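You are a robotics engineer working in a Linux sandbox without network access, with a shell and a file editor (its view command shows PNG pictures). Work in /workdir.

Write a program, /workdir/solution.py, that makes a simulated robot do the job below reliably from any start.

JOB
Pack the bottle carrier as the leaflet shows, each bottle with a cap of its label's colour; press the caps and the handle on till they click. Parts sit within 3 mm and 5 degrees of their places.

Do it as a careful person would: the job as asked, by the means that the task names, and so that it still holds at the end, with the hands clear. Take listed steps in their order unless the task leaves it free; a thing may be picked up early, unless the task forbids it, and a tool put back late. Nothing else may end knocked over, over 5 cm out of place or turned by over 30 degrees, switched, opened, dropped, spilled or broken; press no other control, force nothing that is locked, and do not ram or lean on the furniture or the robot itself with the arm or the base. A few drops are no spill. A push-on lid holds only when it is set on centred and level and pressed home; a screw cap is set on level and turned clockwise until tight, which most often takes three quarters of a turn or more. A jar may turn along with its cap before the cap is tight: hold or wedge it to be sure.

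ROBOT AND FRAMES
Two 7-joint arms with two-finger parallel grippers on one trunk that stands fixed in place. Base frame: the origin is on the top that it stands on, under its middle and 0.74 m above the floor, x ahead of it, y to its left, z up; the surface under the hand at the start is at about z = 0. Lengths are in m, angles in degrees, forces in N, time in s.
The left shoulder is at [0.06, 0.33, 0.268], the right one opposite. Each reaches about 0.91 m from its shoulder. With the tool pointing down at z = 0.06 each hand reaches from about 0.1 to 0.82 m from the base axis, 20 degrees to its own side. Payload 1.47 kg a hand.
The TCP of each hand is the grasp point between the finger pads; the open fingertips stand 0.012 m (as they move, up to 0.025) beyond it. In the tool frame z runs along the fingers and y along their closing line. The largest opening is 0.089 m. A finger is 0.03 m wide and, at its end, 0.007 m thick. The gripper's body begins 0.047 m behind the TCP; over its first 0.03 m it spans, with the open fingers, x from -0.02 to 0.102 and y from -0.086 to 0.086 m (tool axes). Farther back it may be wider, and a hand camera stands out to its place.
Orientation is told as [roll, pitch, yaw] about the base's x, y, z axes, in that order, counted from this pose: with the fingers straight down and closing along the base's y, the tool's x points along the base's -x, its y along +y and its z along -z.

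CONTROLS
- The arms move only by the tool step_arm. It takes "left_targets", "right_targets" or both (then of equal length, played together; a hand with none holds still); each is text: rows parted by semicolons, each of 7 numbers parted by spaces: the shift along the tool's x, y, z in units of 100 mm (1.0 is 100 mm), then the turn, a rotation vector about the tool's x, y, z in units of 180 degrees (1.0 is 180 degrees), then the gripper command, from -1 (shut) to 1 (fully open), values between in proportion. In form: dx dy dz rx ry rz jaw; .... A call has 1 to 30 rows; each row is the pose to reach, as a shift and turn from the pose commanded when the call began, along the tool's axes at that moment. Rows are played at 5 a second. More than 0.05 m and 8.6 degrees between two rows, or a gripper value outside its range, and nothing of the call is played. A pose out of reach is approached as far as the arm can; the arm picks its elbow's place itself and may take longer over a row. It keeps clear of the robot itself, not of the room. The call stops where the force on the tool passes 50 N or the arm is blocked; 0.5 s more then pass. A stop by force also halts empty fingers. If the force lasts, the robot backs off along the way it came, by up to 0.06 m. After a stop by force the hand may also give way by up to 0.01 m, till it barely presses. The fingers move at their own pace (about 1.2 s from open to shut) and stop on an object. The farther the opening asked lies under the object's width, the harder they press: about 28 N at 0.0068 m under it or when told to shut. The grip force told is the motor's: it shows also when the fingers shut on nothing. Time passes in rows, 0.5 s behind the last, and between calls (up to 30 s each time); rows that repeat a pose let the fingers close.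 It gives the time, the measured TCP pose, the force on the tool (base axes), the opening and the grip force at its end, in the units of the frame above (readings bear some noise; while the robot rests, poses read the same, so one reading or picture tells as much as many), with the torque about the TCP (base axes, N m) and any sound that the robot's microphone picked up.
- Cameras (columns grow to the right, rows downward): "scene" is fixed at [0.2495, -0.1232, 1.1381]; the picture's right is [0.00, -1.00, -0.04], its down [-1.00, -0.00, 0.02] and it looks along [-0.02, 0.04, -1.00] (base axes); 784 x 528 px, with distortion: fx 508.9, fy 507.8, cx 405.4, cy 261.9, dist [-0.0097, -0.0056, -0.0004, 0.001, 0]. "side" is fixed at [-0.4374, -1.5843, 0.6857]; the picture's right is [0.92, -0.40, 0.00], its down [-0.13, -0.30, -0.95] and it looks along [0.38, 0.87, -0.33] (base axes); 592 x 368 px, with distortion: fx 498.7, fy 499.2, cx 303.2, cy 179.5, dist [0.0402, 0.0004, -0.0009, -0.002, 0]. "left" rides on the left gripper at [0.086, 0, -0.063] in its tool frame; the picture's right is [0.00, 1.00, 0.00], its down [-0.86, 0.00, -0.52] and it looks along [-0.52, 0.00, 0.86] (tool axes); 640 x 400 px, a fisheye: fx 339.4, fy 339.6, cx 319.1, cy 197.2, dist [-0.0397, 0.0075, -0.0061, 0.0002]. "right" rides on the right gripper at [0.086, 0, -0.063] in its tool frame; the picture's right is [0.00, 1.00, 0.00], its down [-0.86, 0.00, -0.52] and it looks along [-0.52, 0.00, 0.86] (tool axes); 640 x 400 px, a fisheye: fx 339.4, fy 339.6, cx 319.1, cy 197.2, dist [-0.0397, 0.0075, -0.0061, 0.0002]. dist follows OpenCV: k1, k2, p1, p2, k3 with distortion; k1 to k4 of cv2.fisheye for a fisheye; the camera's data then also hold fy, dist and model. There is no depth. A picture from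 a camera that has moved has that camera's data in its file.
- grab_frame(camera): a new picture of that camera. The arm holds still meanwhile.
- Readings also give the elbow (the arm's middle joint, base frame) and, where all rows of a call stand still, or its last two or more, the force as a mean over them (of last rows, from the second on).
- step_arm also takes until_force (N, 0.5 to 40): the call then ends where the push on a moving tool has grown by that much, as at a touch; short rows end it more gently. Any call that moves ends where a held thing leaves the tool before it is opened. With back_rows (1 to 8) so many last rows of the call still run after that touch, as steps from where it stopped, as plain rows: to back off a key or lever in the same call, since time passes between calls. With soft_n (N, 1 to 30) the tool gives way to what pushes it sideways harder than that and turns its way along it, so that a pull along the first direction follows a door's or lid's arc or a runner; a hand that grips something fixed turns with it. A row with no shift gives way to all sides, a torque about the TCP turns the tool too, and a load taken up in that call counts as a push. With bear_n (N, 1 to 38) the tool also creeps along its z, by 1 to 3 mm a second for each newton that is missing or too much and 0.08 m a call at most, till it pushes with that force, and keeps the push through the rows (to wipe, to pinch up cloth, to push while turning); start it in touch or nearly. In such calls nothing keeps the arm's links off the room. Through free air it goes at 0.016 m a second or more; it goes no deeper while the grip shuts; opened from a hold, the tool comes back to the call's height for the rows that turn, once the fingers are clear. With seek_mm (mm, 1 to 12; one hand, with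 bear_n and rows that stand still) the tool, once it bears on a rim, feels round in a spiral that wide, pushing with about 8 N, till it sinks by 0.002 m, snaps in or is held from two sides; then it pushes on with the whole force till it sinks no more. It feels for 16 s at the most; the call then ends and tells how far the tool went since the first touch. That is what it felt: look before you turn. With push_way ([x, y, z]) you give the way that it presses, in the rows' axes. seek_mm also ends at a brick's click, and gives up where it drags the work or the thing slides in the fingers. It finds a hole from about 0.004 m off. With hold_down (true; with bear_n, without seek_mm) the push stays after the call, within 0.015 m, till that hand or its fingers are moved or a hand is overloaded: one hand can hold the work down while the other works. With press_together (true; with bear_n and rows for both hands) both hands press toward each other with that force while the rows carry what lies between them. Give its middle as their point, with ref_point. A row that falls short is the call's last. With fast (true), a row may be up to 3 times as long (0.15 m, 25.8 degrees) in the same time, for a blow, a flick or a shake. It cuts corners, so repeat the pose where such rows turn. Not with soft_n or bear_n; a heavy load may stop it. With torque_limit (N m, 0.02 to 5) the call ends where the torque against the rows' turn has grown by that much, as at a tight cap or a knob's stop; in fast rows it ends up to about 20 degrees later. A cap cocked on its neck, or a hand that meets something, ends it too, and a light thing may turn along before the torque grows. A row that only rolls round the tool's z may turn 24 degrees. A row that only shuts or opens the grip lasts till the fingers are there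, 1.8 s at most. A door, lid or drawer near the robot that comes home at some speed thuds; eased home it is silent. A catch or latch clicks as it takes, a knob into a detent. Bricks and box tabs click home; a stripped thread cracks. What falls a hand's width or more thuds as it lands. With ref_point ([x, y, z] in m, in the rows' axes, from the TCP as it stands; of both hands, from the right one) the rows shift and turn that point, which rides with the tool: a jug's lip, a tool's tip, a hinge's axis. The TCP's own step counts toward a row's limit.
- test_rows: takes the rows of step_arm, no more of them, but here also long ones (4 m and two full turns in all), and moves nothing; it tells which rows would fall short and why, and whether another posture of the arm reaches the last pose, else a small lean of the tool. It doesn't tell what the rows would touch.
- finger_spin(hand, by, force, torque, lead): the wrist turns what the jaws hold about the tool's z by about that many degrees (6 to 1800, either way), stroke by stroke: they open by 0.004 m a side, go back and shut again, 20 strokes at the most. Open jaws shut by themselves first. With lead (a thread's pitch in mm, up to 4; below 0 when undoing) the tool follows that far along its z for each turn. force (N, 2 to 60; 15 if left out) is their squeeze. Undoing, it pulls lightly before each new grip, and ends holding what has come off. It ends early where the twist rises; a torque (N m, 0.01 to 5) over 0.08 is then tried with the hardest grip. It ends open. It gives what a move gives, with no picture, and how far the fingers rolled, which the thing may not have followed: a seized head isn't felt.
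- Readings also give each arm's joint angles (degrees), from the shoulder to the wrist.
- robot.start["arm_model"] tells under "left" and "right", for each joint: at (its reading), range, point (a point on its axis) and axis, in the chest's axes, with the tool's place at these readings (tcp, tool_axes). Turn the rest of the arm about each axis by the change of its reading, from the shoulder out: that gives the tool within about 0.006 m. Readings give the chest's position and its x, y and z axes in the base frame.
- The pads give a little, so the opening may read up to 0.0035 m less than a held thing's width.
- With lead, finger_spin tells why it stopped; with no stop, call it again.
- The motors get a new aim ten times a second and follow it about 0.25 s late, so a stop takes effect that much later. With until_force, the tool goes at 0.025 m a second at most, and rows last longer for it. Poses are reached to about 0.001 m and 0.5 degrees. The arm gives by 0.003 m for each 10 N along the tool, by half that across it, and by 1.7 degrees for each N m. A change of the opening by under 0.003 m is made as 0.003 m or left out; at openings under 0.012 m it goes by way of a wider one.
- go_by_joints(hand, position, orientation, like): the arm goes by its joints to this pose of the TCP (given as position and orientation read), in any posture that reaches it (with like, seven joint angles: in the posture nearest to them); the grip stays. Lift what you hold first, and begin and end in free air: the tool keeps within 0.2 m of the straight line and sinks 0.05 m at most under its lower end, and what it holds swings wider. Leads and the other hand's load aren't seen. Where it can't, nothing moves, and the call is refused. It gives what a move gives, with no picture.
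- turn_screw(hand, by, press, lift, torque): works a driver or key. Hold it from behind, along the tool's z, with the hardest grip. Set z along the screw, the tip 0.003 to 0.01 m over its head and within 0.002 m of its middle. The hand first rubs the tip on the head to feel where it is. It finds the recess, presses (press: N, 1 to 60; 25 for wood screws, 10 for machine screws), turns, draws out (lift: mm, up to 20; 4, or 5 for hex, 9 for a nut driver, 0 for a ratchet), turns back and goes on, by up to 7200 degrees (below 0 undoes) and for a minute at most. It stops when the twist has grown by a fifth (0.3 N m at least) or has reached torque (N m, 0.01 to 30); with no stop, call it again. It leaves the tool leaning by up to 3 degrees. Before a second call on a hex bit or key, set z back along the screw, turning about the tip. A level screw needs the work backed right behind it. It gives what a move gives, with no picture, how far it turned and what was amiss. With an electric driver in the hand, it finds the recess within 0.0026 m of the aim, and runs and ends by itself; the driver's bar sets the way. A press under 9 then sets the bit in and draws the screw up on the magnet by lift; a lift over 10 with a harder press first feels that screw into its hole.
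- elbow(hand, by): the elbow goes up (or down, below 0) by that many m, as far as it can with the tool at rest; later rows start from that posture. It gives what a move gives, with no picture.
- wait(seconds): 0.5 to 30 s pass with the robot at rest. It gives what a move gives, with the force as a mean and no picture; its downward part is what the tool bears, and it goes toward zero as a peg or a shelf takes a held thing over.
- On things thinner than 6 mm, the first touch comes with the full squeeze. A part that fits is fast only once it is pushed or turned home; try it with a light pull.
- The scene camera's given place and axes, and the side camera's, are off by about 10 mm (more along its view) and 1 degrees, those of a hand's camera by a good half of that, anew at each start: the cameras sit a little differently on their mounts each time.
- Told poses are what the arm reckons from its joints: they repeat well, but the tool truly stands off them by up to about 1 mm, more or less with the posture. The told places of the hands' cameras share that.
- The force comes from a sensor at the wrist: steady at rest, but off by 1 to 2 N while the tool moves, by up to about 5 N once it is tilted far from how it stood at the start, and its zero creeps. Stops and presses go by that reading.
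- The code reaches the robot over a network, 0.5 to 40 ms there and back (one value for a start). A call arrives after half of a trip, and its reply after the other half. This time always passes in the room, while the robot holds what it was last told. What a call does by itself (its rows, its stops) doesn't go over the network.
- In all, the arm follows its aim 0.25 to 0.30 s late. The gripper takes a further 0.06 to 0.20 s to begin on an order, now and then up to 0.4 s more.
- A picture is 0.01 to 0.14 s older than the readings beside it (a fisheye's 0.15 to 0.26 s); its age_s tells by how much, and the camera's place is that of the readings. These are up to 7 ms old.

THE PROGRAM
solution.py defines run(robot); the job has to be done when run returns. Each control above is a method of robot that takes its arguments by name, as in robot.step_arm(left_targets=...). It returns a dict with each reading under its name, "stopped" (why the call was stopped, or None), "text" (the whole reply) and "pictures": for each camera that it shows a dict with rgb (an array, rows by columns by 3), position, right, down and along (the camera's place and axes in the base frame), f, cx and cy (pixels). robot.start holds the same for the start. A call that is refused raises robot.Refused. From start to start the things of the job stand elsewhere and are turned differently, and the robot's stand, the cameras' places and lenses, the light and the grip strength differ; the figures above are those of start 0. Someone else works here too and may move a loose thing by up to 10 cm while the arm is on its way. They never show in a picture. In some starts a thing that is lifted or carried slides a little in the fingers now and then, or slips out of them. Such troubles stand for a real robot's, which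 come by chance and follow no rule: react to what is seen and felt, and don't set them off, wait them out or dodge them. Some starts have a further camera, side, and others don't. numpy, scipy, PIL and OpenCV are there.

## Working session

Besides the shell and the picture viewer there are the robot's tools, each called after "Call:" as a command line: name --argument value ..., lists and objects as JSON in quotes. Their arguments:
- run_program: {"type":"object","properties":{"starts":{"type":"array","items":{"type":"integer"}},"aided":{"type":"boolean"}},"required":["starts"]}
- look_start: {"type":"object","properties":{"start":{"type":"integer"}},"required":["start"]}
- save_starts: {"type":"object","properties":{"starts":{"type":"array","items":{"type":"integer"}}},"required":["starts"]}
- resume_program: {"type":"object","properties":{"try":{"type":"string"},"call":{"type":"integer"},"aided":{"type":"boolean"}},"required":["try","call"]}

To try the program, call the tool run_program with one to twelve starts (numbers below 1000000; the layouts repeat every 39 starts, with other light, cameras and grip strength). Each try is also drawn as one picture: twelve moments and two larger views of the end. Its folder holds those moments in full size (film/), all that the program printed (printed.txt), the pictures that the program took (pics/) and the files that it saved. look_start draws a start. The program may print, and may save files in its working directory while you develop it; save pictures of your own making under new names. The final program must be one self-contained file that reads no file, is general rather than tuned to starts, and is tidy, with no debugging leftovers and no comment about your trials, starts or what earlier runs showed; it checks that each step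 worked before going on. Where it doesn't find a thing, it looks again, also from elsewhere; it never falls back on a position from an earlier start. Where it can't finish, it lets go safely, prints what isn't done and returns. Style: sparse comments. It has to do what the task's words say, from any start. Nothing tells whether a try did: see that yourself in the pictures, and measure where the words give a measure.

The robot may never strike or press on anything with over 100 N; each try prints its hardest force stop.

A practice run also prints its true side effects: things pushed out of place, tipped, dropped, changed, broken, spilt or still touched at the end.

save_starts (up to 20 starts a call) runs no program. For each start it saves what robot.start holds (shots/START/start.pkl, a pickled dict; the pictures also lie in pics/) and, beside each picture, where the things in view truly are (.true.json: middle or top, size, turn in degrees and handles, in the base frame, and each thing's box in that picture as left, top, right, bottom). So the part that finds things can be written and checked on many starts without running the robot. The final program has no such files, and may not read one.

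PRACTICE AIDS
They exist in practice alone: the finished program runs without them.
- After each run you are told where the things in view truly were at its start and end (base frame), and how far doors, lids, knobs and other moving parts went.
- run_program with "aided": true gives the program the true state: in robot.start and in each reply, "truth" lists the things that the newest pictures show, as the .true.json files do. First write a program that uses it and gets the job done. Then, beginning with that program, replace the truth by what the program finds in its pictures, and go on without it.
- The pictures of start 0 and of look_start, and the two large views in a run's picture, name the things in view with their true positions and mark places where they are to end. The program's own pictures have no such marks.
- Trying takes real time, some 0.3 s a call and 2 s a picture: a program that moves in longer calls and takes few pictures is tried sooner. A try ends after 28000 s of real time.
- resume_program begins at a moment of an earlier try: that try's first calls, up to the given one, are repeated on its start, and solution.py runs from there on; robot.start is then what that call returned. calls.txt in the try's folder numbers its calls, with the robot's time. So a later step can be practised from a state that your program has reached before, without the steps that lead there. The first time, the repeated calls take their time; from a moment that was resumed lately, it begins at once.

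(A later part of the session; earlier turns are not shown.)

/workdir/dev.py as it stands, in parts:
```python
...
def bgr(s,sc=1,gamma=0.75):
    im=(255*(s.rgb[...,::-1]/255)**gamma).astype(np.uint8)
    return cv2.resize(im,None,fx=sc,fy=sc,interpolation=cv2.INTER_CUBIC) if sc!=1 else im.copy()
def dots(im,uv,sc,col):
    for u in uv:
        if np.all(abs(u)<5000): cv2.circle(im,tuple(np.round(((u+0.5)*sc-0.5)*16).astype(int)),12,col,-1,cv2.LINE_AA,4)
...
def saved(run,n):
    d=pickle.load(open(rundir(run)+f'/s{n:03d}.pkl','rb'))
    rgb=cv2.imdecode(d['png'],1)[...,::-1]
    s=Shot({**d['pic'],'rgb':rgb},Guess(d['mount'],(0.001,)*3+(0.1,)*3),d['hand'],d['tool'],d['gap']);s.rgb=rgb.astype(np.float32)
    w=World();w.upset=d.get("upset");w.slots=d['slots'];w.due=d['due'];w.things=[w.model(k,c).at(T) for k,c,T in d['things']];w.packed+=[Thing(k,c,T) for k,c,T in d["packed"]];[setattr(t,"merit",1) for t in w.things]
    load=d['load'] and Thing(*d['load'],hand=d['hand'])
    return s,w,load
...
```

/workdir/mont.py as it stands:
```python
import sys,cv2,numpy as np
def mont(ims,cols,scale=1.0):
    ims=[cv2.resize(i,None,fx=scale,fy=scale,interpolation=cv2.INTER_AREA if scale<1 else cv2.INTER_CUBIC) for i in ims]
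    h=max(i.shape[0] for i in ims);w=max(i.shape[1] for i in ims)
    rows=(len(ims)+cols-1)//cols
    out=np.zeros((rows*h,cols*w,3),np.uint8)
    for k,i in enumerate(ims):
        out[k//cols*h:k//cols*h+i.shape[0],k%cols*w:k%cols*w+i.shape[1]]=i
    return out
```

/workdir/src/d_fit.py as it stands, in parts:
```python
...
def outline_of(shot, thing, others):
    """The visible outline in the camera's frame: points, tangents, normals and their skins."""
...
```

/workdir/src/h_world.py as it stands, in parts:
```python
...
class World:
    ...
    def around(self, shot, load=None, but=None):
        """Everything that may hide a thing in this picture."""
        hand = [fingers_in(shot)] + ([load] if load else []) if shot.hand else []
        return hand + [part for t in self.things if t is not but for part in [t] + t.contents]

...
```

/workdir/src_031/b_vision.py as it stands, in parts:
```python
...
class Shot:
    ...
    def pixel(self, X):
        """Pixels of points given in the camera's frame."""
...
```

Call:
run_program --starts '[20,26,27,28]'

```text
start 20: the program ran to its end; ended at 952 s after 628 calls; force stops 0; side effects: none; picture: runs/037_start20/film.png
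truly, at the start (base frame, m): wooden bottle carrier middle [0.201, -0.178, 0.089], turned -172.0 degrees; long divider middle [0.346, -0.479, 0.038], turned -113.0 degrees; short divider middle [0.273, -0.447, 0.038], turned -113.0 degrees; short divider middle [0.31, -0.463, 0.038], turned -113.0 degrees; oil bottle middle [0.358, -0.264, 0.063], turned 118.0 degrees; oil bottle middle [0.37, -0.09, 0.063], turned -84.0 degrees; vinegar bottle middle [0.3, -0.065, 0.063], turned -129.0 degrees; vinegar bottle middle [0.425, 0.027, 0.063], turned 135.0 degrees; must bottle middle [0.363, -0.186, 0.063], turned -178.0 degrees; must bottle middle [0.165, 0.117, 0.063], turned -143.0 degrees; green bottle cap middle [0.182, -0.344, 0.014], turned -56.0 degrees; green bottle cap middle [0.353, -0.579, 0.014], turned -118.0 degrees; red bottle cap middle [0.259, -0.364, 0.014], turned 115.0 degrees; red bottle cap middle [0.336, -0.628, 0.014], turned 96.0 degrees; blue bottle cap middle [0.145, -0.411, 0.014], turned 142.0 degrees; blue bottle cap middle [0.195, -0.479, 0.014], turned 75.0 degrees
truly, at the end (base frame, m): wooden bottle carrier middle [0.202, -0.175, 0.089], turned -172.0 degrees; long divider middle [0.202, -0.175, 0.038], turned -172.0 degrees; short divider middle [0.178, -0.179, 0.038], turned 98.0 degrees; short divider middle [0.226, -0.172, 0.038], turned 98.0 degrees; oil bottle middle [0.247, -0.144, 0.071], turned 80.0 degrees; oil bottle middle [0.255, -0.192, 0.071], turned -75.0 degrees; vinegar bottle middle [0.206, -0.199, 0.071], turned -120.0 degrees; vinegar bottle middle [0.199, -0.151, 0.071], turned 114.0 degrees; must bottle middle [0.15, -0.159, 0.071], turned 175.0 degrees; must bottle middle [0.158, -0.206, 0.071], turned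 -149.0 degrees; green bottle cap middle [0.255, -0.192, 0.124], turned -138.0 degrees; green bottle cap middle [0.247, -0.144, 0.124], turned -19.0 degrees; red bottle cap middle [0.206, -0.199, 0.124], turned -176.0 degrees; red bottle cap middle [0.199, -0.151, 0.124], turned -167.0 degrees; blue bottle cap middle [0.158, -0.206, 0.124], turned 165.0 degrees; blue bottle cap middle [0.15, -0.159, 0.124], turned 173.0 degrees
green cap: the green cap did not go in
The carrier is packed.

start 26: the program ran to its end; ended at 939 s after 607 calls; force stops 0; side effects: none; picture: runs/037_start26/film.png
truly, at the start (base frame, m): wooden bottle carrier middle [0.244, -0.293, 0.089], turned 94.0 degrees; long divider middle [0.426, -0.634, 0.038], turned -119.0 degrees; short divider middle [0.356, -0.596, 0.038], turned -119.0 degrees; short divider middle [0.391, -0.615, 0.038], turned -119.0 degrees; oil bottle middle [0.141, -0.217, 0.063], turned 86.0 degrees; oil bottle middle [0.26, -0.076, 0.063], turned 39.0 degrees; vinegar bottle middle [0.195, 0.007, 0.063], turned 26.0 degrees; vinegar bottle middle [0.059, -0.206, 0.063], turned -169.0 degrees; must bottle middle [0.423, -0.218, 0.063], turned -11.0 degrees; must bottle middle [0.06, -0.097, 0.063], turned 72.0 degrees; green bottle cap middle [0.236, -0.629, 0.014], turned 125.0 degrees; green bottle cap middle [0.258, -0.44, 0.014], turned 98.0 degrees; red bottle cap middle [0.391, -0.447, 0.014], turned 144.0 degrees; red bottle cap middle [0.19, -0.478, 0.014], turned -25.0 degrees; blue bottle cap middle [0.084, -0.546, 0.014], turned -82.0 degrees; blue bottle cap middle [0.157, -0.526, 0.014], turned 177.0 degrees
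truly, at the end (base frame, m): wooden bottle carrier middle [0.246, -0.294, 0.089], turned 94.0 degrees; long divider middle [0.246, -0.294, 0.038], turned -86.0 degrees; short divider middle [0.245, -0.27, 0.038], turned 4.0 degrees; short divider middle [0.248, -0.319, 0.038], turned 4.0 degrees; oil bottle middle [0.267, -0.245, 0.071], turned 0.0 degrees; oil bottle middle [0.219, -0.248, 0.071], turned 58.0 degrees; vinegar bottle middle [0.221, -0.297, 0.071], turned -30.0 degrees; vinegar bottle middle [0.271, -0.292, 0.071], turned 134.0 degrees; must bottle middle [0.226, -0.346, 0.071], turned -82.0 degrees; must bottle middle [0.274, -0.342, 0.071], turned 31.0 degrees; green bottle cap middle [0.219, -0.248, 0.124], turned -136.0 degrees; green bottle cap middle [0.267, -0.245, 0.124], turned 117.0 degrees; red bottle cap middle [0.221, -0.297, 0.124], turned 163.0 degrees; red bottle cap middle [0.271, -0.292, 0.124], turned 18.0 degrees; blue bottle cap middle [0.274, -0.342, 0.124], turned 56.0 degrees; blue bottle cap middle [0.226, -0.346, 0.124], turned -159.0 degrees
The carrier is packed.

start 27: the program ran to its end; ended at 1043 s after 716 calls; force stops 0; side effects: none; picture: runs/037_start27/film.png
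truly, at the start (base frame, m): wooden bottle carrier middle [0.286, -0.002, 0.089], turned -91.0 degrees; long divider middle [0.377, -0.314, 0.038], turned -82.0 degrees; short divider middle [0.297, -0.325, 0.038], turned -82.0 degrees; short divider middle [0.337, -0.319, 0.038], turned -82.0 degrees; oil bottle middle [0.448, -0.003, 0.063], turned -83.0 degrees; oil bottle middle [0.28, 0.306, 0.063], turned -33.0 degrees; vinegar bottle middle [0.172, 0.25, 0.063], turned 121.0 degrees; vinegar bottle middle [0.39, -0.184, 0.063], turned 91.0 degrees; must bottle middle [0.513, 0.278, 0.063], turned -103.0 degrees; must bottle middle [0.402, -0.083, 0.063], turned -97.0 degrees; green bottle cap middle [0.227, -0.148, 0.014], turned 30.0 degrees; green bottle cap middle [0.184, -0.335, 0.014], turned 105.0 degrees; red bottle cap middle [0.298, -0.435, 0.014], turned -83.0 degrees; red bottle cap middle [0.228, -0.201, 0.014], turned -21.0 degrees; blue bottle cap middle [0.444, -0.285, 0.014], turned 115.0 degrees; blue bottle cap middle [0.14, -0.067, 0.014], turned 165.0 degrees
truly, at the end (base frame, m): wooden bottle carrier middle [0.29, -0.002, 0.089], turned -91.0 degrees; long divider middle [0.29, -0.002, 0.038], turned -91.0 degrees; short divider middle [0.29, -0.027, 0.038], turned -1.0 degrees; short divider middle [0.291, 0.022, 0.038], turned -1.0 degrees; oil bottle middle [0.267, 0.048, 0.071], turned -69.0 degrees; oil bottle middle [0.315, 0.046, 0.071], turned -80.0 degrees; vinegar bottle middle [0.314, -0.002, 0.071], turned 105.0 degrees; vinegar bottle middle [0.267, -0.001, 0.071], turned 166.0 degrees; must bottle middle [0.313, -0.051, 0.071], turned 151.0 degrees; must bottle middle [0.265, -0.05, 0.071], turned -113.0 degrees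; green bottle cap middle [0.267, 0.048, 0.124], turned -27.0 degrees; green bottle cap middle [0.315, 0.046, 0.124], turned 106.0 degrees; red bottle cap middle [0.267, -0.001, 0.124], turned 2.0 degrees; red bottle cap middle [0.314, -0.002, 0.124], turned -6.0 degrees; blue bottle cap middle [0.313, -0.051, 0.124], turned -172.0 degrees; blue bottle cap middle [0.265, -0.05, 0.124], turned 148.0 degrees
short divider: the short divider did not find its second groove
The carrier is packed.

start 28: the program ran to its end; ended at 1098 s after 741 calls; force stops 0; side effects: none; picture: runs/037_start28/film.png
truly, at the start (base frame, m): wooden bottle carrier middle [0.338, 0.089, 0.089], turned 80.0 degrees; long divider middle [0.362, -0.114, 0.038], turned -123.0 degrees; short divider middle [0.295, -0.071, 0.038], turned -123.0 degrees; short divider middle [0.329, -0.093, 0.038], turned -123.0 degrees; oil bottle middle [0.451, 0.36, 0.063], turned -122.0 degrees; oil bottle middle [0.292, 0.511, 0.063], turned -28.0 degrees; vinegar bottle middle [0.167, 0.478, 0.063], turned 14.0 degrees; vinegar bottle middle [0.164, 0.269, 0.063], turned -122.0 degrees; must bottle middle [0.302, 0.586, 0.063], turned 99.0 degrees; must bottle middle [0.388, 0.234, 0.063], turned 83.0 degrees; green bottle cap middle [0.079, -0.029, 0.014], turned 174.0 degrees; green bottle cap middle [0.299, 0.236, 0.014], turned 153.0 degrees; red bottle cap middle [0.154, 0.158, 0.014], turned 35.0 degrees; red bottle cap middle [0.165, 0.209, 0.014], turned 84.0 degrees; blue bottle cap middle [0.246, -0.24, 0.014], turned -102.0 degrees; blue bottle cap middle [0.153, -0.1, 0.014], turned -16.0 degrees
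truly, at the end (base frame, m): wooden bottle carrier middle [0.34, 0.088, 0.089], turned 80.0 degrees; long divider middle [0.34, 0.088, 0.038], turned -100.0 degrees; short divider middle [0.335, 0.064, 0.038], turned -10.0 degrees; short divider middle [0.344, 0.112, 0.038], turned 170.0 degrees; oil bottle middle [0.324, 0.14, 0.071], turned -88.0 degrees; oil bottle middle [0.372, 0.131, 0.071], turned -130.0 degrees; vinegar bottle middle [0.314, 0.094, 0.071], turned -160.0 degrees; vinegar bottle middle [0.363, 0.083, 0.071], turned -147.0 degrees; must bottle middle [0.308, 0.044, 0.071], turned -14.0 degrees; must bottle middle [0.355, 0.036, 0.071], turned -61.0 degrees; green bottle cap middle [0.372, 0.131, 0.124], turned 166.0 degrees; green bottle cap middle [0.324, 0.14, 0.124], turned 19.0 degrees; red bottle cap middle [0.314, 0.094, 0.124], turned 42.0 degrees; red bottle cap middle [0.363, 0.083, 0.124], turned 90.0 degrees; blue bottle cap middle [0.355, 0.036, 0.124], turned -52.0 degrees; blue bottle cap middle [0.308, 0.044, 0.124], turned -25.0 degrees
short divider: the right arm stopped: stopped in row 5 (right hand): the held thing left the tool; the commanded pose is now the m
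short divider: it fell
green cap: the green cap did not go in
green cap: the green cap did not go in
handle: the handle is not where it was
The carrier is packed.
```

```bash
cd /workdir; cat lg.sh; cat lg2.sh; grep -n -B14 -A30 "held thing left" runs/037_start28/log.txt | cut -c1-190 | head -90
```

```text
#!/bin/bash
# lg.sh RUN [pattern]: short digest of each try of a run
for d in /workdir/runs/$(printf %03d $1)_start*; do echo "== $(basename $d) $(tail -1 $d/log.txt | cut -c1-40)"; grep -E "${2:-!!|thud|Error|crack}" $d/log.txt | cut -c1-${3:-170}; done
#!/bin/bash
grep -vE "elbow|push|check_load|measure carrier|go_to_seat|DEV DROP|left the fingers|\] pack |grip 0\.0|grip 0 0.0 |heard snap" /workdir/runs/$(printf %03d $1)_start$2*/log.txt | sed -n "${3:-1,90}p" | cut -c1-${4:-160}
24-[102 t136 p20]    rim 1.0 at [ 8.53 20.56 63.56] rot [-0.11  0.1  -0.05] F [-0.12  0.08  0.9 ] M [ 0.01  0.02 -0.01]
25-[107 t140 p20]    peck 6.0 at [-1.62 -0.46 60.17] rot [-0.21  2.54  0.01] F [ 0.35 -0.24  0.4 ] M [0.05 0.06 0.03]
26-[109 t142 p20]    peck 6.5 at [-0.56  0.1  59.78] rot [-0.21  2.54  0.01] F [ 0.13 -0.18  0.  ] M [0.01 0.01 0.01]
27-[110 t143 p20]    level 0.0 at [-1.03  0.12 54.6 ] rot [ 0.06 -0.06 -0.05] F [ 0.56  0.3  -0.3 ] M [ 0.   -0.06 -0.02]
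28-[111 t145 p20]    down 1.2 at [-0.7  -0.7  35.48] rot [ 0.06 -0.06 -0.05] F [-0.13  0.18 -0.5 ] M [-0.   -0.05  0.01]
29-[112 t146 p20] grip 0.013000000000000001 0.0128 0.0
30-[116 t152 p20]    elbow left 0.3 [0.0059, 0.3352, 0.5611]
31-[117 t152 p20] grip 0 0.0 21.8
32-[120 t162 p20]    height 2.7
33-[120 t162 p20] pack short divider
34-[130 t176 p21] go_over ===== short divider right sho(328,-92) direct [ 0.38 42.6   0.07 14.1  -0.  ]
35-[134 t186 p22] measure short divider [-1.23 -0.23  0.11 -0.01 -0.    0.18]
36-[137 t190 p22] grip 0 0.0048 26.1
37-[137 t190 p22] slot ('short', 0.0) False
38:[138 t191 p22] !! short divider: the right arm stopped: stopped in row 5 (right hand): the held thing left the tool; the commanded pose is now the measured one
39-[138 t191 p22] pack short divider
40-[139 t192 p22] grip 0 0.0 20.1
41-[139 t192 p22] !! short divider: it fell
42-[143 t194 p23] slot ('short', 0.0) True
43-[143 t194 p23] see right +rac(329,-91) -rac(328,-92)
44-[147 t198 p24] go_over ===== short divider right sho(328,-92) direct [ 0.38 42.55  0.07 13.61 -0.  ]
45-[151 t207 p25] measure short divider [10.32 -0.01 -0.   -0.    0.   -0.4 ]
46-[154 t211 p25] grip 0 0.0048 26.3
47-[154 t211 p25] slot ('short', 0.0) False
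48-[159 t216 p26]    end -0.6
49-[163 t224 p27] measure carrier [ 0.17 -0.01 -0.01  0.06 -0.01 -0.01]
50-[163 t224 p27] go_to_seat [  0.54  55.11   0.16 -64.92   0.  ]
51-[166 t228 p27]    rim -1.0 at [-9.82  6.22 63.87] rot [ 0.01  0.16 -0.08] F [0.2  0.03 1.  ] M [-0.03  0.04  0.  ]
52-[169 t232 p27]    rim 1.0 at [ 8.82  5.69 64.03] rot [ 0.01  0.16 -0.08] F [ 0.33 -0.15  0.8 ] M [0.04 0.03 0.01]
53-[173 t235 p27]    peck 6.0 at [-1.48 -0.31 59.58] rot [-0.2   4.17  0.03] F [ 0.18  0.13 -0.1 ] M [-0.01  0.03  0.01]
54-[175 t237 p27]    peck 6.5 at [ 0.03 -0.29 60.81] rot [-0.09  4.17 -0.07] F [ 0.66  0.32 -0.3 ] M [ 0.   -0.07 -0.07]
55-[176 t238 p27]    level 0.0 at [-0.23  0.28 54.75] rot [ 0.01 -0.03 -0.28] F [ 0.33 -0.75 -0.1 ] M [-0.03  0.    0.07]
56-[177 t241 p27]    down 1.2 at [-0.96 -0.17  4.87] rot [ 0.01 -0.03 -0.28] F [ 0.23 -0.16 -0.6 ] M [ 0.04  0.01 -0.  ]
57-[178 t242 p27] grip 0.013000000000000001 0.0128 0.0
58-[182 t248 p27] grip 0 0.0 22.5
59-[185 t257 p27]    height 2.6
60-[185 t257 p27] pack short divider
61-[207 t283 p28] go_over ===== short divider left sho(294,-71) direct [  0.48 -62.45   0.07 -60.99   0.  ]
62-[211 t293 p29] measure short divider [-1.99 -0.02  0.04 -0.   -0.    0.27]
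63-[214 t297 p29] grip 0 0.0048 26.0
64-[214 t297 p29] slot ('short', -0.04) False
65-[219 t304 p30]    end -0.4
66-[223 t313 p31] measure carrier [-0.38 -0.13  0.29  0.01 -0.    0.07]
67-[223 t313 p31] go_to_seat [  0.4  -42.3    0.16  32.31   0.  ]
68-[226 t318 p31]    rim -1.0 at [-8.89  5.91 63.56] rot [ 0.    0.11 -0.08] F [-0.02  0.1   0.5 ] M [ 0.04  0.03 -0.01]
```

View /workdir/runs/037_start28/film.png

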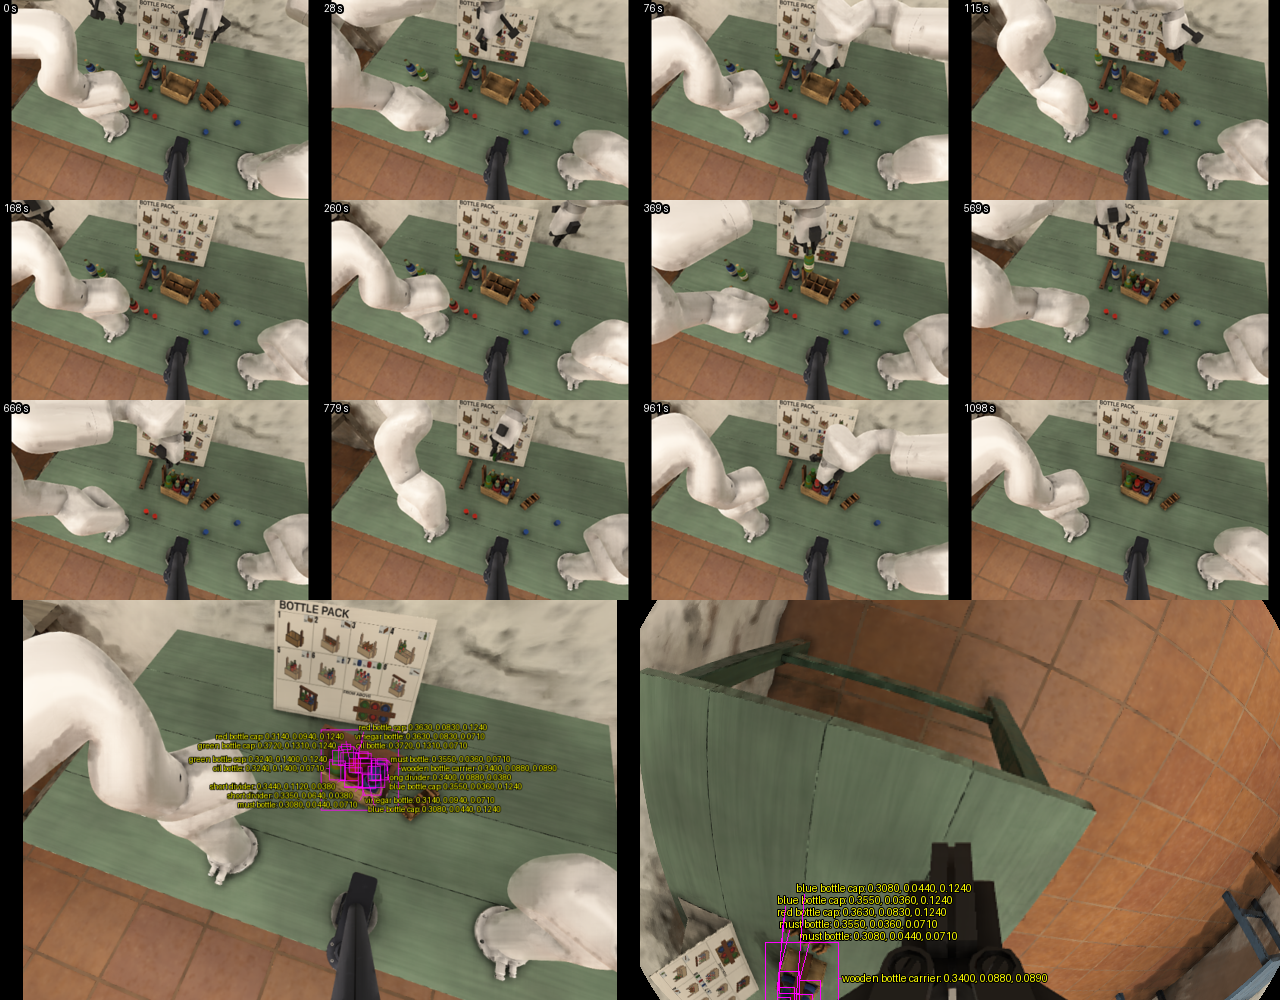

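```bash
cd /workdir; grep -B14 -A12 "did not go in" runs/037_start20/log.txt | cut -c1-150 | grep -v elbow; echo; grep -B11 -A8 "did not go in" runs/037_start28/log.txt | cut -c1-150| grep -v elbow
```

```text
[410 t628 p55] pack green cap
[414 t633 p56] go_over ===== green cap right gcap(182,-344) direct [  0.13  -6.3    0.04   6.34 -30.  ]
[418 t644 p57] measure green cap [-1.02 -0.01 -0.01  0.    0.   -0.  ]
[421 t648 p57] grip 0 0.0242 28.2
[426 t654 p58] check_load 0.61 [11.19 -0.05 33.17 -0.   29.71  0.  ] 0.0242
[430 t658 p59] check_load 0.44 [ 7.72 -0.05 38.89 -0.01 30.2   0.  ] 0.0242
[430 t658 p59] measure carrier [-0.14 -0.32 -0.07 -0.01 -0.    0.39]
[430 t658 p59] measure green bottle [-0.84  0.77  0.07 -0.   -0.   -0.  ]
[430 t658 p59] go_to_seat [   0.24   33.75    0.19 -100.76  -29.71]
[432 t661 p59]    push 0.0 at [ 0.17  0.63 20.53] rot [ 0.08  0.1  -0.14] F [-0.04 -0.85  0.1 ] M [ 0.08  0.03 -0.05]
[435 t664 p59]    push 1.0 at [ 0.77  1.25 20.43] rot [ 0.08  0.1  -0.14] F [-0.39 -0.16  1.  ] M [ 0.   -0.1   0.01]
[438 t668 p59]    push 0.0 at [-0.79  0.94 20.33] rot [ 0.08  0.1  -0.14] F [ 0.16 -0.39 -0.1 ] M [ 0.03  0.05 -0.01]
[441 t671 p59]    push -1.0 at [-0.19 -0.19 20.33] rot [ 0.08  0.1  -0.14] F [-0.42 -0.47  0.5 ] M [ 0.06 -0.05 -0.04]
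[444 t674 p59]    push -0.0 at [ 1.09  0.23 20.43] rot [ 0.08  0.1  -0.14] F [0.22 0.01 0.4 ] M [-0.02  0.04  0.01]
[445 t675 p59] !! green cap: the green cap did not go in
[445 t675 p59] pack green cap
[446 t676 p59] grip 0 0.0242 27.6
[451 t680 p60] check_load 0.63 [10.14 -0.2  35.01  0.02 30.4  -0.01] 0.0242
[455 t685 p61] check_load 0.5 [10.1  -0.22 35.3   0.05 30.6  -0.01] 0.0242
[455 t685 p61] measure carrier [-0.14  0.17 -0.29  0.01 -0.01 -0.04]
[455 t685 p61] measure green bottle [-1.37  0.85  0.15 -0.   -0.   -0.  ]
[455 t685 p61] go_to_seat [   0.23   33.53    0.19 -115.42  -30.4 ]
[458 t690 p61]    push 0.0 at [-0.35  0.44  0.44] rot [-0.2   0.11 -0.01] F [-0.3   0.04  1.2 ] M [-0.01  0.01  0.02]
[460 t693 p61] grip 0.032 0.032 0.0
[464 t700 p61] grip 0 0.0 22.4
[466 t707 p61]    heard snap
[467 t708 p61]    height 2.1

[447 t687 p61] grip 0 0.0235 28.0
[452 t693 p62] check_load 0.61 [10.15  0.01 36.5  -0.02 30.64  0.01] 0.0235
[456 t697 p63] check_load 0.62 [ 9.64  0.14 37.39 -0.09 31.03  0.02] 0.0235
[456 t697 p63] measure carrier [0.6  0.07 0.57 0.01 0.   0.12]
[456 t697 p63] measure green bottle [-0.49 -0.97  0.02  0.   -0.    0.  ]
[456 t697 p63] go_to_seat [  0.38 -33.07   0.19 -21.75 -30.64]
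[458 t700 p63]    push 0.0 at [-0.83  0.34 19.92] rot [-0.19  0.18  0.25] F [ 0.22 -0.03  0.8 ] M [-0.04  0.01  0.02]
[461 t703 p63]    push 1.0 at [ 0.19  1.09 19.92] rot [-0.19  0.18  0.25] F [-0.03 -0.22  1.  ] M [ 0.01 -0.04  0.  ]
[464 t707 p63]    push 0.0 at [-0.74  1.51 19.92] rot [-0.19  0.18  0.25] F [-0.14 -0.02  1.  ] M [-0.01 -0.04  0.01]
[467 t710 p63]    push -1.0 at [-0.57 -0.33 20.02] rot [-0.19  0.18  0.25] F [-0.28 -0.05  1.  ] M [-0.01 -0.04  0.01]
[470 t714 p63]    push -0.0 at [ 0.51 -0.29 20.02] rot [-0.1   0.18  0.2 ] F [ 0.02 -0.14  1.1 ] M [ 0.01 -0.02 -0.01]
[471 t714 p63] !! green cap: the green cap did not go in
[471 t714 p63] pack green cap
[472 t715 p63] grip 0 0.0235 27.8
[477 t719 p64] check_load 0.66 [ 8.48  0.11 39.81 -0.1  32.89  0.03] 0.0235
[481 t723 p65] check_load 0.62 [ 7.62  0.55 42.44 -0.2  33.9   0.05] 0.0235
[481 t723 p65] measure carrier [-1.14 -0.47 -0.32 -0.02 -0.02 -0.25]
[481 t723 p65] measure green bottle [-0.73 -0.56  0.01  0.   -0.   -0.  ]
[481 t723 p65] go_to_seat [  0.38 -33.84   0.19 -36.18 -32.89]
[483 t727 p65]    push 0.0 at [-0.53  0.48 17.98] rot [-0.02  0.1   0.07] F [ 0.  -0.   0.7] M [-0.    0.05  0.  ]
--
[489 t734 p65]    push 0.0 at [-1.32  0.46 17.75] rot [-0.02  0.    0.07] F [-0.36 -0.4   0.4 ] M [ 0.04  0.01 -0.03]
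[492 t738 p65]    push -1.0 at [-0.71 -0.42 17.55] rot [0.07 0.   0.01] F [-0.09  0.03  0.  ] M [-0.01  0.04  0.02]
[495 t742 p65]    push -0.0 at [ 0.48  0.14 17.85] rot [-0.02  0.    0.07] F [0.16 0.15 0.7 ] M [-0.03  0.02  0.01]
[498 t745 p65]    push 2.0 at [ 0.32  1.66 18.08] rot [-0.02  0.1   0.07] F [-0.57 -0.11  0.9 ] M [ 0.   -0.02 -0.01]
[501 t749 p65]    push 1.4 at [-1.22  2.42 18.08] rot [-0.02  0.1   0.07] F [-0.67 -0.08  1.3 ] M [-0.02 -0.09  0.02]
[504 t753 p65]    push 0.0 at [-2.09  1.27 18.05] rot [-0.02  0.    0.07] F [-0.29 -0.22  0.6 ] M [ 0.02 -0.03 -0.  ]
[507 t757 p65]    push -1.4 at [-2.2  -0.81 17.65] rot [-0.02  0.    0.07] F [-0.13 -0.06  1.2 ] M [-0.03 -0.03  0.03]
[510 t760 p65]    push -2.0 at [-0.83 -1.73 17.65] rot [-0.02  0.    0.07] F [-0.29 -0.22  0.7 ] M [ 0.   -0.02 -0.01]
[513 t764 p65]    push -1.4 at [ 0.76 -0.94 17.88] rot [-0.02  0.1   0.07] F [-0.07 -0.19  1.2 ] M [0.02 0.02 0.  ]
[516 t768 p65]    push -0.0 at [ 1.69 -0.43 17.68] rot [-0.02  0.1   0.07] F [-0.15  0.16  0.7 ] M [-0.02  0.03  0.02]
[519 t772 p65]    push 1.4 at [ 1.68  1.41 17.85] rot [-0.02  0.    0.07] F [ 0.32 -0.01  0.7 ] M [ 0.02  0.02 -0.01]
[520 t772 p65] !! green cap: the green cap did not go in
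[520 t772 p65] pack green cap
[521 t773 p65] grip 0 0.0235 27.7
[526 t777 p66] check_load 0.53 [ 7.93  0.14 41.09 -0.17 34.86  0.04] 0.0235
[530 t782 p67] check_load 0.48 [11.53 -0.04 38.72 -0.14 35.73  0.03] 0.0235
[530 t782 p67] measure carrier [-0.09 -0.2   0.47  0.01 -0.   -0.1 ]
[530 t782 p67] measure green bottle [-1.14 -0.89  0.09  0.   -0.   -0.  ]
[530 t782 p67] go_to_seat [  0.39 -32.21   0.19   7.18 -34.86]
[532 t785 p67]    push 0.0 at [ 0.67  0.41 17.52] rot [ 0.19 -0.21 -0.11] F [-0.27  0.1   0.7 ] M [-0.   -0.02  0.  ]
```

```bash
cd /workdir; grep -B6 -A16 "handle is not where" runs/037_start28/log.txt | cut -c1-150| grep -v elbow; echo; grep -B20 -A22 "second groove" runs/037_start27/log.txt | cut -c1-150 | grep -v elbow
```

```text
[673 t1001 p83] grip 0.032 0.0317 0.0
[677 t1005 p83] grip 0 0.0 22.4
[679 t1013 p83]    heard snap
[681 t1015 p83]    height 2.9
[681 t1015 p83] pack handle
[690 t1027 p84] go_over ===== handle left han(389,294) direct [ 0.36 -5.49  0.03  9.55  0.  ]
[694 t1037 p85] !! handle: the handle is not where it was
[694 t1037 p85] pack handle
[699 t1040 p86] see left ~han(333,342)73
[703 t1043 p87] go_over ===== handle left han(335,342) direct [0.3  2.88 0.03 4.06 0.  ]
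[707 t1052 p88] measure handle [-0.5   0.36  0.28  0.   -0.02 -0.1 ]
[710 t1056 p88] grip 0 0.024 27.8
[715 t1063 p89] check_load 0.81 [-28.3   -0.22  25.86  -0.06  -0.2    0.18] 0.024
[719 t1066 p90] check_load 0.85 [-28.45  -0.12  26.33  -0.04  -0.52   0.17] 0.024
[719 t1066 p90] measure carrier [-0.23  0.34  0.52 -0.   -0.02 -0.21]
[719 t1066 p90] go_to_seat [  0.38 -44.49   0.22 -55.21   0.2 ]
[721 t1070 p90]    push 0.0 at [0.36 0.62 7.65] rot [0.26 0.34 0.12] F [-0.06 -0.21  0.5 ] M [ 0.03  0.17 -0.01]
[724 t1073 p90]    push 1.0 at [0.8  1.45 8.85] rot [0.26 0.14 0.22] F [ 0.17 -0.38  0.8 ] M [-0.    0.02  0.06]
[728 t1078 p90]    push 0.0 at [ 0.05  0.01 -2.45] rot [0.16 0.34 0.12] F [0.49 0.09 1.5 ] M [-0.07  0.13  0.  ]
[729 t1080 p90]    heard snap
[730 t1081 p90] grip 0.032 0.0319 0.0
[734 t1085 p90] grip 0 0.0 21.7
[737 t1092 p90]    height 0.3

[173 t247 p23] pack short divider
[178 t255 p24] go_over ===== short divider right sho(296,-325) direct [  0.24  -4.75   0.07 -77.12  -0.  ]
[182 t264 p25] measure short divider [-1.67  0.52 -0.18 -0.02 -0.   -0.14]
[185 t268 p25] grip 0 0.0048 26.6
[185 t268 p25] slot ('short', -0.04) False
[192 t276 p26]    end 2.1
[196 t282 p27] measure carrier [ 0.23 -0.29 -0.26  0.03 -0.03 -0.22]
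[196 t282 p27] go_to_seat [  0.39  50.5    0.16 -51.5   -0.  ]
[199 t286 p27]    rim -1.0 at [-8.23  5.83 77.28] rot [ 0.03 -0.17  0.22] F [0.2 0.1 0.9] M [-0.01  0.05  0.  ]
[202 t290 p27]    rim 1.0 at [ 9.75  7.03 68.71] rot [ 0.03 -0.17  0.22] F [ 0.11 -0.4   0.8 ] M [ 0.04  0.04 -0.  ]
[208 t295 p27]    peck 6.0 at [-0.31 -0.44 60.09] rot [-0.08  3.89  0.14] F [ 0.11 -0.4   1.1 ] M [ 0.02 -0.01 -0.  ]
[210 t296 p27]    peck 6.5 at [ 2.23  1.18 65.99] rot [-0.15  3.59 -0.55] F [-2.33 -2.96 11.9 ] M [-0.16 -0.04 -0.04]
[213 t299 p27]    peck 6.5 at [ 2.75  1.48 65.95] rot [-0.14  3.49 -0.95] F [-2.43 -2.96 12.5 ] M [-0.21 -0.05 -0.05]
[216 t301 p27]    peck 6.5 at [ 2.94  0.2  65.95] rot [-0.17  3.49  0.05] F [-2.34 -2.66 12.1 ] M [-0.17 -0.06 -0.03]
[219 t303 p27]    peck 6.5 at [ 4.15  0.98 65.7 ] rot [-0.26  3.39 -0.54] F [-1.71 -3.94 12.1 ] M [-0.22 -0.05 -0.07]
[222 t306 p27]    peck 6.5 at [ 5.35  0.49 65.84] rot [-0.16  3.49 -0.45] F [-2.43 -2.96 12.2 ] M [-0.2  -0.02 -0.05]
[225 t308 p27]    peck 6.5 at [ 6.94  0.83 65.74] rot [-0.16  3.49 -0.45] F [-2.22 -3.35 11.9 ] M [-0.17  0.02 -0.04]
[228 t310 p27]    peck 6.5 at [ 8.66  0.89 65.49] rot [-0.06  3.39 -0.46] F [-1.94 -2.55 12.1 ] M [-0.14 -0.04 -0.04]
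[231 t313 p27]    peck 6.5 at [ 9.63  1.52 65.54] rot [-0.06  3.49 -0.46] F [-2.14 -2.45 12.  ] M [-0.2   0.01 -0.01]
[232 t313 p27] !! short divider: the short divider did not find its second groove
[232 t313 p27] pack short divider
[233 t314 p27] grip 0 0.0048 26.5
[238 t318 p28]    end 2.7
[242 t326 p29] measure carrier [ 0.01 -0.01 -0.09  0.01  0.    0.06]
[242 t326 p29] go_to_seat [  0.4   49.78   0.16 -50.87  -6.14]
[245 t331 p29]    rim -1.0 at [-8.49  6.25 63.44] rot [ 0.1   0.07 -0.08] F [0.1 0.  0.5] M [-0.03  0.02  0.01]
[248 t335 p29]    rim 1.0 at [ 9.21  6.46 59.74] rot [ 0.1   0.07 -0.08] F [ 0.1 -0.2  0.8] M [ 0.04 -0.01  0.01]
[252 t338 p29]    peck 6.0 at [-0.6  -0.15 60.31] rot [ 0.1   4.02 -0.09] F [-0.   0.1  0.3] M [-0.01 -0.02  0.01]
[254 t340 p29]    peck 6.5 at [ 0.53  0.51 60.52] rot [ 0.1   4.12 -0.09] F [ 0.6   0.01 -0.6 ] M [-0.01 -0.09  0.03]
[255 t340 p29]    level 0.0 at [ 0.76  0.3  54.81] rot [-0.1  -0.08 -0.15] F [0.3  0.01 0.3 ] M [ 0.08  0.01 -0.05]
[256 t344 p29]    down 1.2 at [-0.17  0.15  5.23] rot [-0.1   0.02 -0.15] F [-0.2  0.2 -0.1] M [-0.01 -0.01  0.01]
[257 t346 p29] grip 0.013000000000000001 0.0128 0.0
[261 t351 p29] grip 0 0.0 23.1
[264 t360 p29]    height 2.4
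[264 t360 p29] pack green bottle
[268 t363 p30] go_over ===== green bottle right gbot(447,-3) direct [ 0.51 40.22  0.13  5.07  0.  ]
[272 t372 p31] measure green bottle [ 0.12 -0.52  0.62 -0.   -0.01 -0.  ]
[275 t376 p31] grip 0 0.0189 28.3
[280 t381 p32] check_load 0.72 [ -0.6   -0.42 127.18  -0.03  -0.21   0.  ] 0.0189
[284 t388 p33] check_load 0.69 [ -0.33  -0.37 127.12  -0.09  -0.05  -0.  ] 0.0189
[284 t388 p33] measure carrier [ 0.2   0.42 -0.31  0.01  0.01 -0.06]
[284 t388 p33] go_to_seat [ 0.43 61.38  0.21 -2.33  0.21]
```

```bash
cd /workdir; awk '/\[532 t785/,/pack red cap/' runs/037_start28/log.txt | cut -c1-150| grep -v elbow | head -50; cat sh.py; cat dev.py
```

```text
[532 t785 p67]    push 0.0 at [ 0.67  0.41 17.52] rot [ 0.19 -0.21 -0.11] F [-0.27  0.1   0.7 ] M [-0.   -0.02  0.  ]
[535 t789 p67]    push 1.0 at [ 1.18  0.93 17.47] rot [-0.14 -0.01 -0.08] F [0.1  0.27 0.3 ] M [-0.04 -0.02  0.03]
[539 t794 p67]    push 0.0 at [-1.16  1.06  7.65] rot [-0.22 -0.11 -0.02] F [ 0.21 -0.45  0.2 ] M [ 0.01 -0.   -0.01]
[541 t798 p67] grip 0.032 0.0317 0.0
[545 t802 p67] grip 0 0.0 22.8
[547 t809 p67]    heard snap
[549 t811 p67]    height 2.7
[549 t811 p67] pack red cap
from dev import *
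a=sys.argv; ns=[int(x) for x in a[2:] if x.isdigit()]
show(a[1],ns,sc=2 if len(ns)==1 else 1.5 if len(ns)<=2 else 1,cols=1 if len(ns)<=2 else 2,draw='raw' not in a)
import glob,pickle,sys,time
exec(''.join(open(f).read() for f in sorted(glob.glob('/workdir/src/[a-y]_*.py'))))
from mont import mont
def load(run,h,mount=None):
    L=pickle.load(open(glob.glob(f'/workdir/runs/{run}*/log.pkl')[0],'rb'));out=[];last=None;cmd=None
    mount=mount or Guess(np.eye(4),(0.006,)*3+(0.6,)*3)
    for n,k,r in L:
        if n=='grab_frame':
            if h in r['pictures']:
                s=Shot(r['pictures'][h],mount,h if h in HANDS else None,read_pose(last,h) if h in HANDS else None,last.get(h+'_finger_gap',0));s.rgb=r['pictures'][h]['rgb'].astype(np.float32);s.read=last;s.cmd=cmd;out.append(s)
        else:
            last=r
            if 'cmd' in r: cmd=pose(*r['cmd'])
    return out
def bgr(s,sc=1,gamma=0.75):
    im=(255*(s.rgb[...,::-1]/255)**gamma).astype(np.uint8)
    return cv2.resize(im,None,fx=sc,fy=sc,interpolation=cv2.INTER_CUBIC) if sc!=1 else im.copy()
def dots(im,uv,sc,col):
    for u in uv:
        if np.all(abs(u)<5000): cv2.circle(im,tuple(np.round(((u+0.5)*sc-0.5)*16).astype(int)),12,col,-1,cv2.LINE_AA,4)
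np.set_printoptions(suppress=True,precision=2,linewidth=200)
def rect(s,O,A,B,ar,br,res=0.00025,step=0.01,gamma=0.7):
    a=np.arange(ar[0],ar[1],res);b=np.arange(br[1],br[0],-res)
    P=np.array(O)+a[None,:,None]*np.array(A)+b[:,None,None]*np.array(B)
    uv=s.project(P).astype(np.float32)
    im=cv2.remap(bgr(s,1,gamma),uv[...,0],uv[...,1],cv2.INTER_CUBIC)
    if not step: return im
    ov=im.copy()
    for v in np.arange(np.ceil(ar[0]/step),ar[1]/step)*step:
        x=int(round((v-ar[0])/res));cv2.line(ov,(x,0),(x,im.shape[0]),(255,255,0),1);cv2.putText(im,'%d'%round(v*1e3),(x+1,10),0,0.35,(0,255,255))
    for v in np.arange(np.ceil(br[0]/step),br[1]/step)*step:
        y=int(round((br[1]-v)/res));cv2.line(ov,(0,y),(im.shape[1],y),(255,255,0),1);cv2.putText(im,'%d'%round(v*1e3),(0,y-1),0,0.35,(0,255,255))
    return cv2.addWeighted(im,0.75,ov,0.25,0)

import json
def start_shot(k,cam):
    st=pickle.load(open(f'/workdir/shots/{k}/start.pkl','rb'));hand=cam if cam in HANDS else None
    s=Shot(st['pictures'][cam],Guess(np.eye(4),(0.004,)*3+(0.5,)*3 if hand else (0.01,0.01,0.015,1,1,1)),hand,read_pose(st,cam) if hand else None,st.get(cam+'_finger_gap',0))
    s.rgb=st['pictures'][cam]['rgb'].astype(np.float32);s.st=st
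    s.truth={}
    for c in st['pictures']:
        for t in json.load(open(f'/workdir/shots/{k}/pics/000_{c}.true.json'))['things']: s.truth[(t['name'],*t['centre'])]=t
    s.truth=list(s.truth.values())
    return s
def classes(s):
    col=dict(table=(70,70,70),red=(0,0,255),blue=(255,80,0),green=(0,255,0),wood=(0,170,230),paper=(255,255,255))
    return np.clip(sum(s.looks[k][...,None]*np.array(c) for k,c in col.items()),0,255).astype(np.uint8)
def overlay(s,views,sc=1.5,reach=2.5,im=None):
    im=bgr(s,sc) if im is None else im
    for sh,th,ot in views:
        if sh is not s: continue
        X,out,e,tr=edges_of(s,th,ot,reach)
        dots(im,s.pixel(X),sc,(0,0,255));dots(im,e[tr>0.5],sc,(255,255,0))
    return im
def pv(T): v=to_vec(T);return np.r_[v[:3]*1e3,np.degrees(v[3:])].round(2)
def sd(g): v=np.sqrt(np.diag(g.cover));return np.r_[v[:3]*1e3,np.degrees(v[3:])].round(2)

def saved(run,n):
    d=pickle.load(open(rundir(run)+f'/s{n:03d}.pkl','rb'))
    rgb=cv2.imdecode(d['png'],1)[...,::-1]
    s=Shot({**d['pic'],'rgb':rgb},Guess(d['mount'],(0.001,)*3+(0.1,)*3),d['hand'],d['tool'],d['gap']);s.rgb=rgb.astype(np.float32)
    w=World();w.upset=d.get("upset");w.slots=d['slots'];w.due=d['due'];w.things=[w.model(k,c).at(T) for k,c,T in d['things']];w.packed+=[Thing(k,c,T) for k,c,T in d["packed"]];[setattr(t,"merit",1) for t in w.things]
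    load=d['load'] and Thing(*d['load'],hand=d['hand'])
    return s,w,load
def show(run,ns,name='v/a.png',sc=1.0,cols=2,draw=True):
    ims=[]
    for n in ns:
        s,w,load=saved(run,n);al=w.around(s,load);im=bgr(s,sc)
        if draw:
            for t in al:
                try: X=outline_of(s,t,al)[0];dots(im,s.pixel(X),sc,(255,255,0) if not t.hand else (255,0,255))
                except Exception as e: pass
        cv2.putText(im,str(n),(5,20),0,0.7,(255,255,255),2);ims.append(im)
    while len(ims)%cols: ims.append(0*ims[0])
    cv2.imwrite(name,np.vstack([np.hstack(ims[i:i+cols]) for i in range(0,len(ims),cols)]))
def rundir(run):
    a=str(run).split('.'); return glob.glob(f'/workdir/runs/{int(a[0]):03d}_'+(f'start{a[1]}' if len(a)>1 else '*'))[0]
```

```bash
cd /workdir; cat > t47.py <<'E'
from dev import *
ims=[]
for run,n in [('37.28',62),('37.28',63),('37.28',64),('37.28',65),('37.28',66),('37.28',67),('37.20',58),('37.20',59),('37.20',61)]:
    s,w,load=saved(run,n); im=bgr(s,3); al=w.around(s,load)
    X=outline_of(s,load,al)[0]; uv=s.pixel(X); dots(im,uv[::2],3,(255,0,255))
    c=(uv.mean(0)*3).astype(int); im=im[max(c[1]-200,0):c[1]+130,c[0]-200:c[0]+200].copy(); im=cv2.resize(im,(400,330))
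    cv2.putText(im,f'{run} {n}',(5,20),0,0.6,(255,255,255),1); ims.append(im)
cv2.imwrite('v/a.png',np.vstack([np.hstack(ims[i:i+3]) for i in range(0,9,3)]))
E
python t47.py
```

```text
(no output)
```

View /workdir/v/a.png

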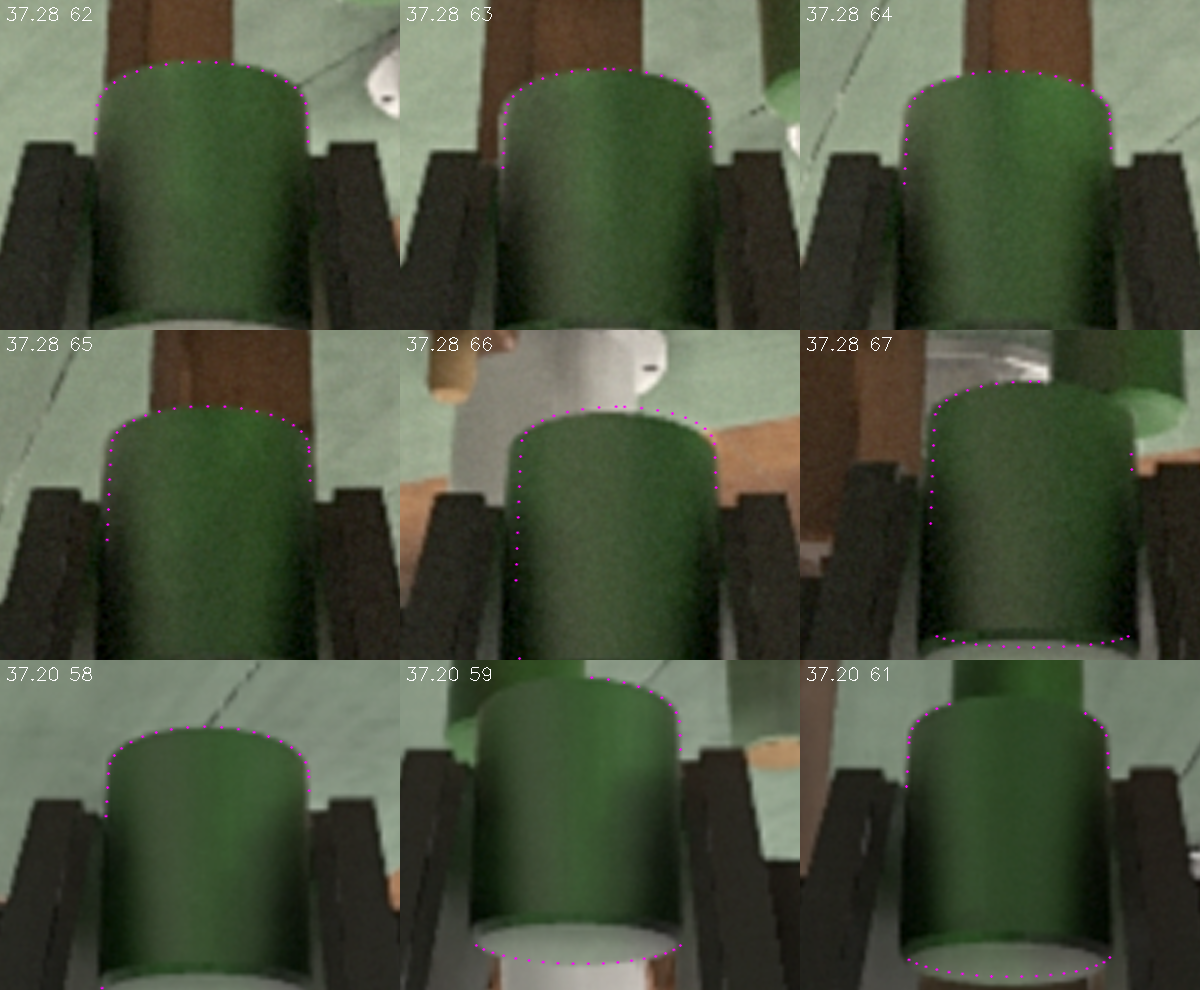

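```bash
cd /workdir; cat slides.py | head -30; for d in runs/03[2-7]_start*; do echo -n "$(basename $d): "; awk '/go_over/{k=$6" "$7; if ($7=="cap") printf " |%s", substr($6,1,1)} /check_load/{ if (k ~ /cap/) { gsub(/[\[\]]/," "); printf " %.0f,%.0f", $6,$8 } }' $d/log.txt | cut -c1-190; echo; done
```

```text
import glob,re,sys,numpy as np
for d in sorted(sum([glob.glob(f'runs/{int(a):03d}_*') for a in sys.argv[1:]],[])):
    out=[];cur=None
    for l in open((glob.glob(d+'/log.txt')+[d+'/printed.txt'])[0]):
        m=re.search(r'===== (\w+) (\w+)',l)
        if m: cur=[(m[2] if m[2] in('cap','bottle') else m[1])[0].upper()]; out.append(cur); pit=float(re.findall(r'-?[\d.]+',l.split('[')[-1])[-1])
        m=re.search(r'check_load [\d.]+ \[(.*)\]',l)
        if m and cur:
            v=[float(x) for x in m[1].split()]; nom={'B':125.4,'C':29.0,'H':25}.get(cur[0],0); s=np.hypot(v[0] if cur[0]!='H' else 0,v[2])-nom
            if abs(s)>2.2 and abs(pit)<15: cur.append(f'{s:.0f}')
        m=re.search(r'rim -?1.0 at \[(.*?)\]',l)
        if m and cur:
            z=float(m[1].split()[2])-64
            if abs(z)>1.8: cur.append(f'{z:.0f}')
        if ('LOST' in l or 'held thing' in l) and cur: cur.append('X')
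    print(d[5:],' '.join(c[0]+','.join(c[1:]) for c in out))
032_start22:  |g |g 1,29 1,29 |g 11,36 10,38 |r -1,31 -1,31 |r 3,33 4,32 |b -0,31 -0,31 |b 8,33 7,33

033_start20:  |g -1,32 -1,31 |g 12,35 13,33 |r 0,31 0,31 |r 4,33 4,33 |b 3,33 3,32 |b 12,34 12,34

033_start24:  |g 1,29 1,29 |g 4,33 3,33 |r |r |r |r 0,31 0,31 |r |r 4,33 5,33 |b 2,31 2,31 |b 1,31 1,31

033_start25: 
033_start26:  |g -0,30 -0,30 |g 3,32 2,32 |r 4,32 4,32 |r 3,34 4,33 |b 1,35 1,35 2,33 2,33 |b 2,36 3,33

034_start22: 
035_start22: 
036_start22:  |g |g -0,29 -0,29 |g |g |g |g |g |g |g -1,31 -1,31 |r |r 9,34 8,34 |r |r |r |r |r -1,31 -2,31 |b |b 8,32 8,32 |b |b |b |b -1,30 -1,30

037_start20:  |g -0,31 -0,31 |g 11,33 8,39 10,35 10,35 |r 0,30 1,29 |r 3,33 3,33 |b 3,34 4,33 |b 11,34 11,34

037_start26:  |g -1,30 -1,30 |g 4,31 4,31 |r 6,31 6,31 |r 5,32 6,31 |b 4,32 4,32 |b 2,36 4,33

037_start27:  |g -2,31 -2,31 |g 10,37 9,38 |r -1,33 -2,34 |r 3,32 5,31 |b -1,31 -0,31 |b 1,30 1,30

037_start28:  |g 1,30 0,30 |g 10,36 10,37 8,40 8,42 8,41 12,39 |r 0,36 2,33 |r 7,34 7,34 |b -0,31 -1,32 |b 3,32 3,32
```

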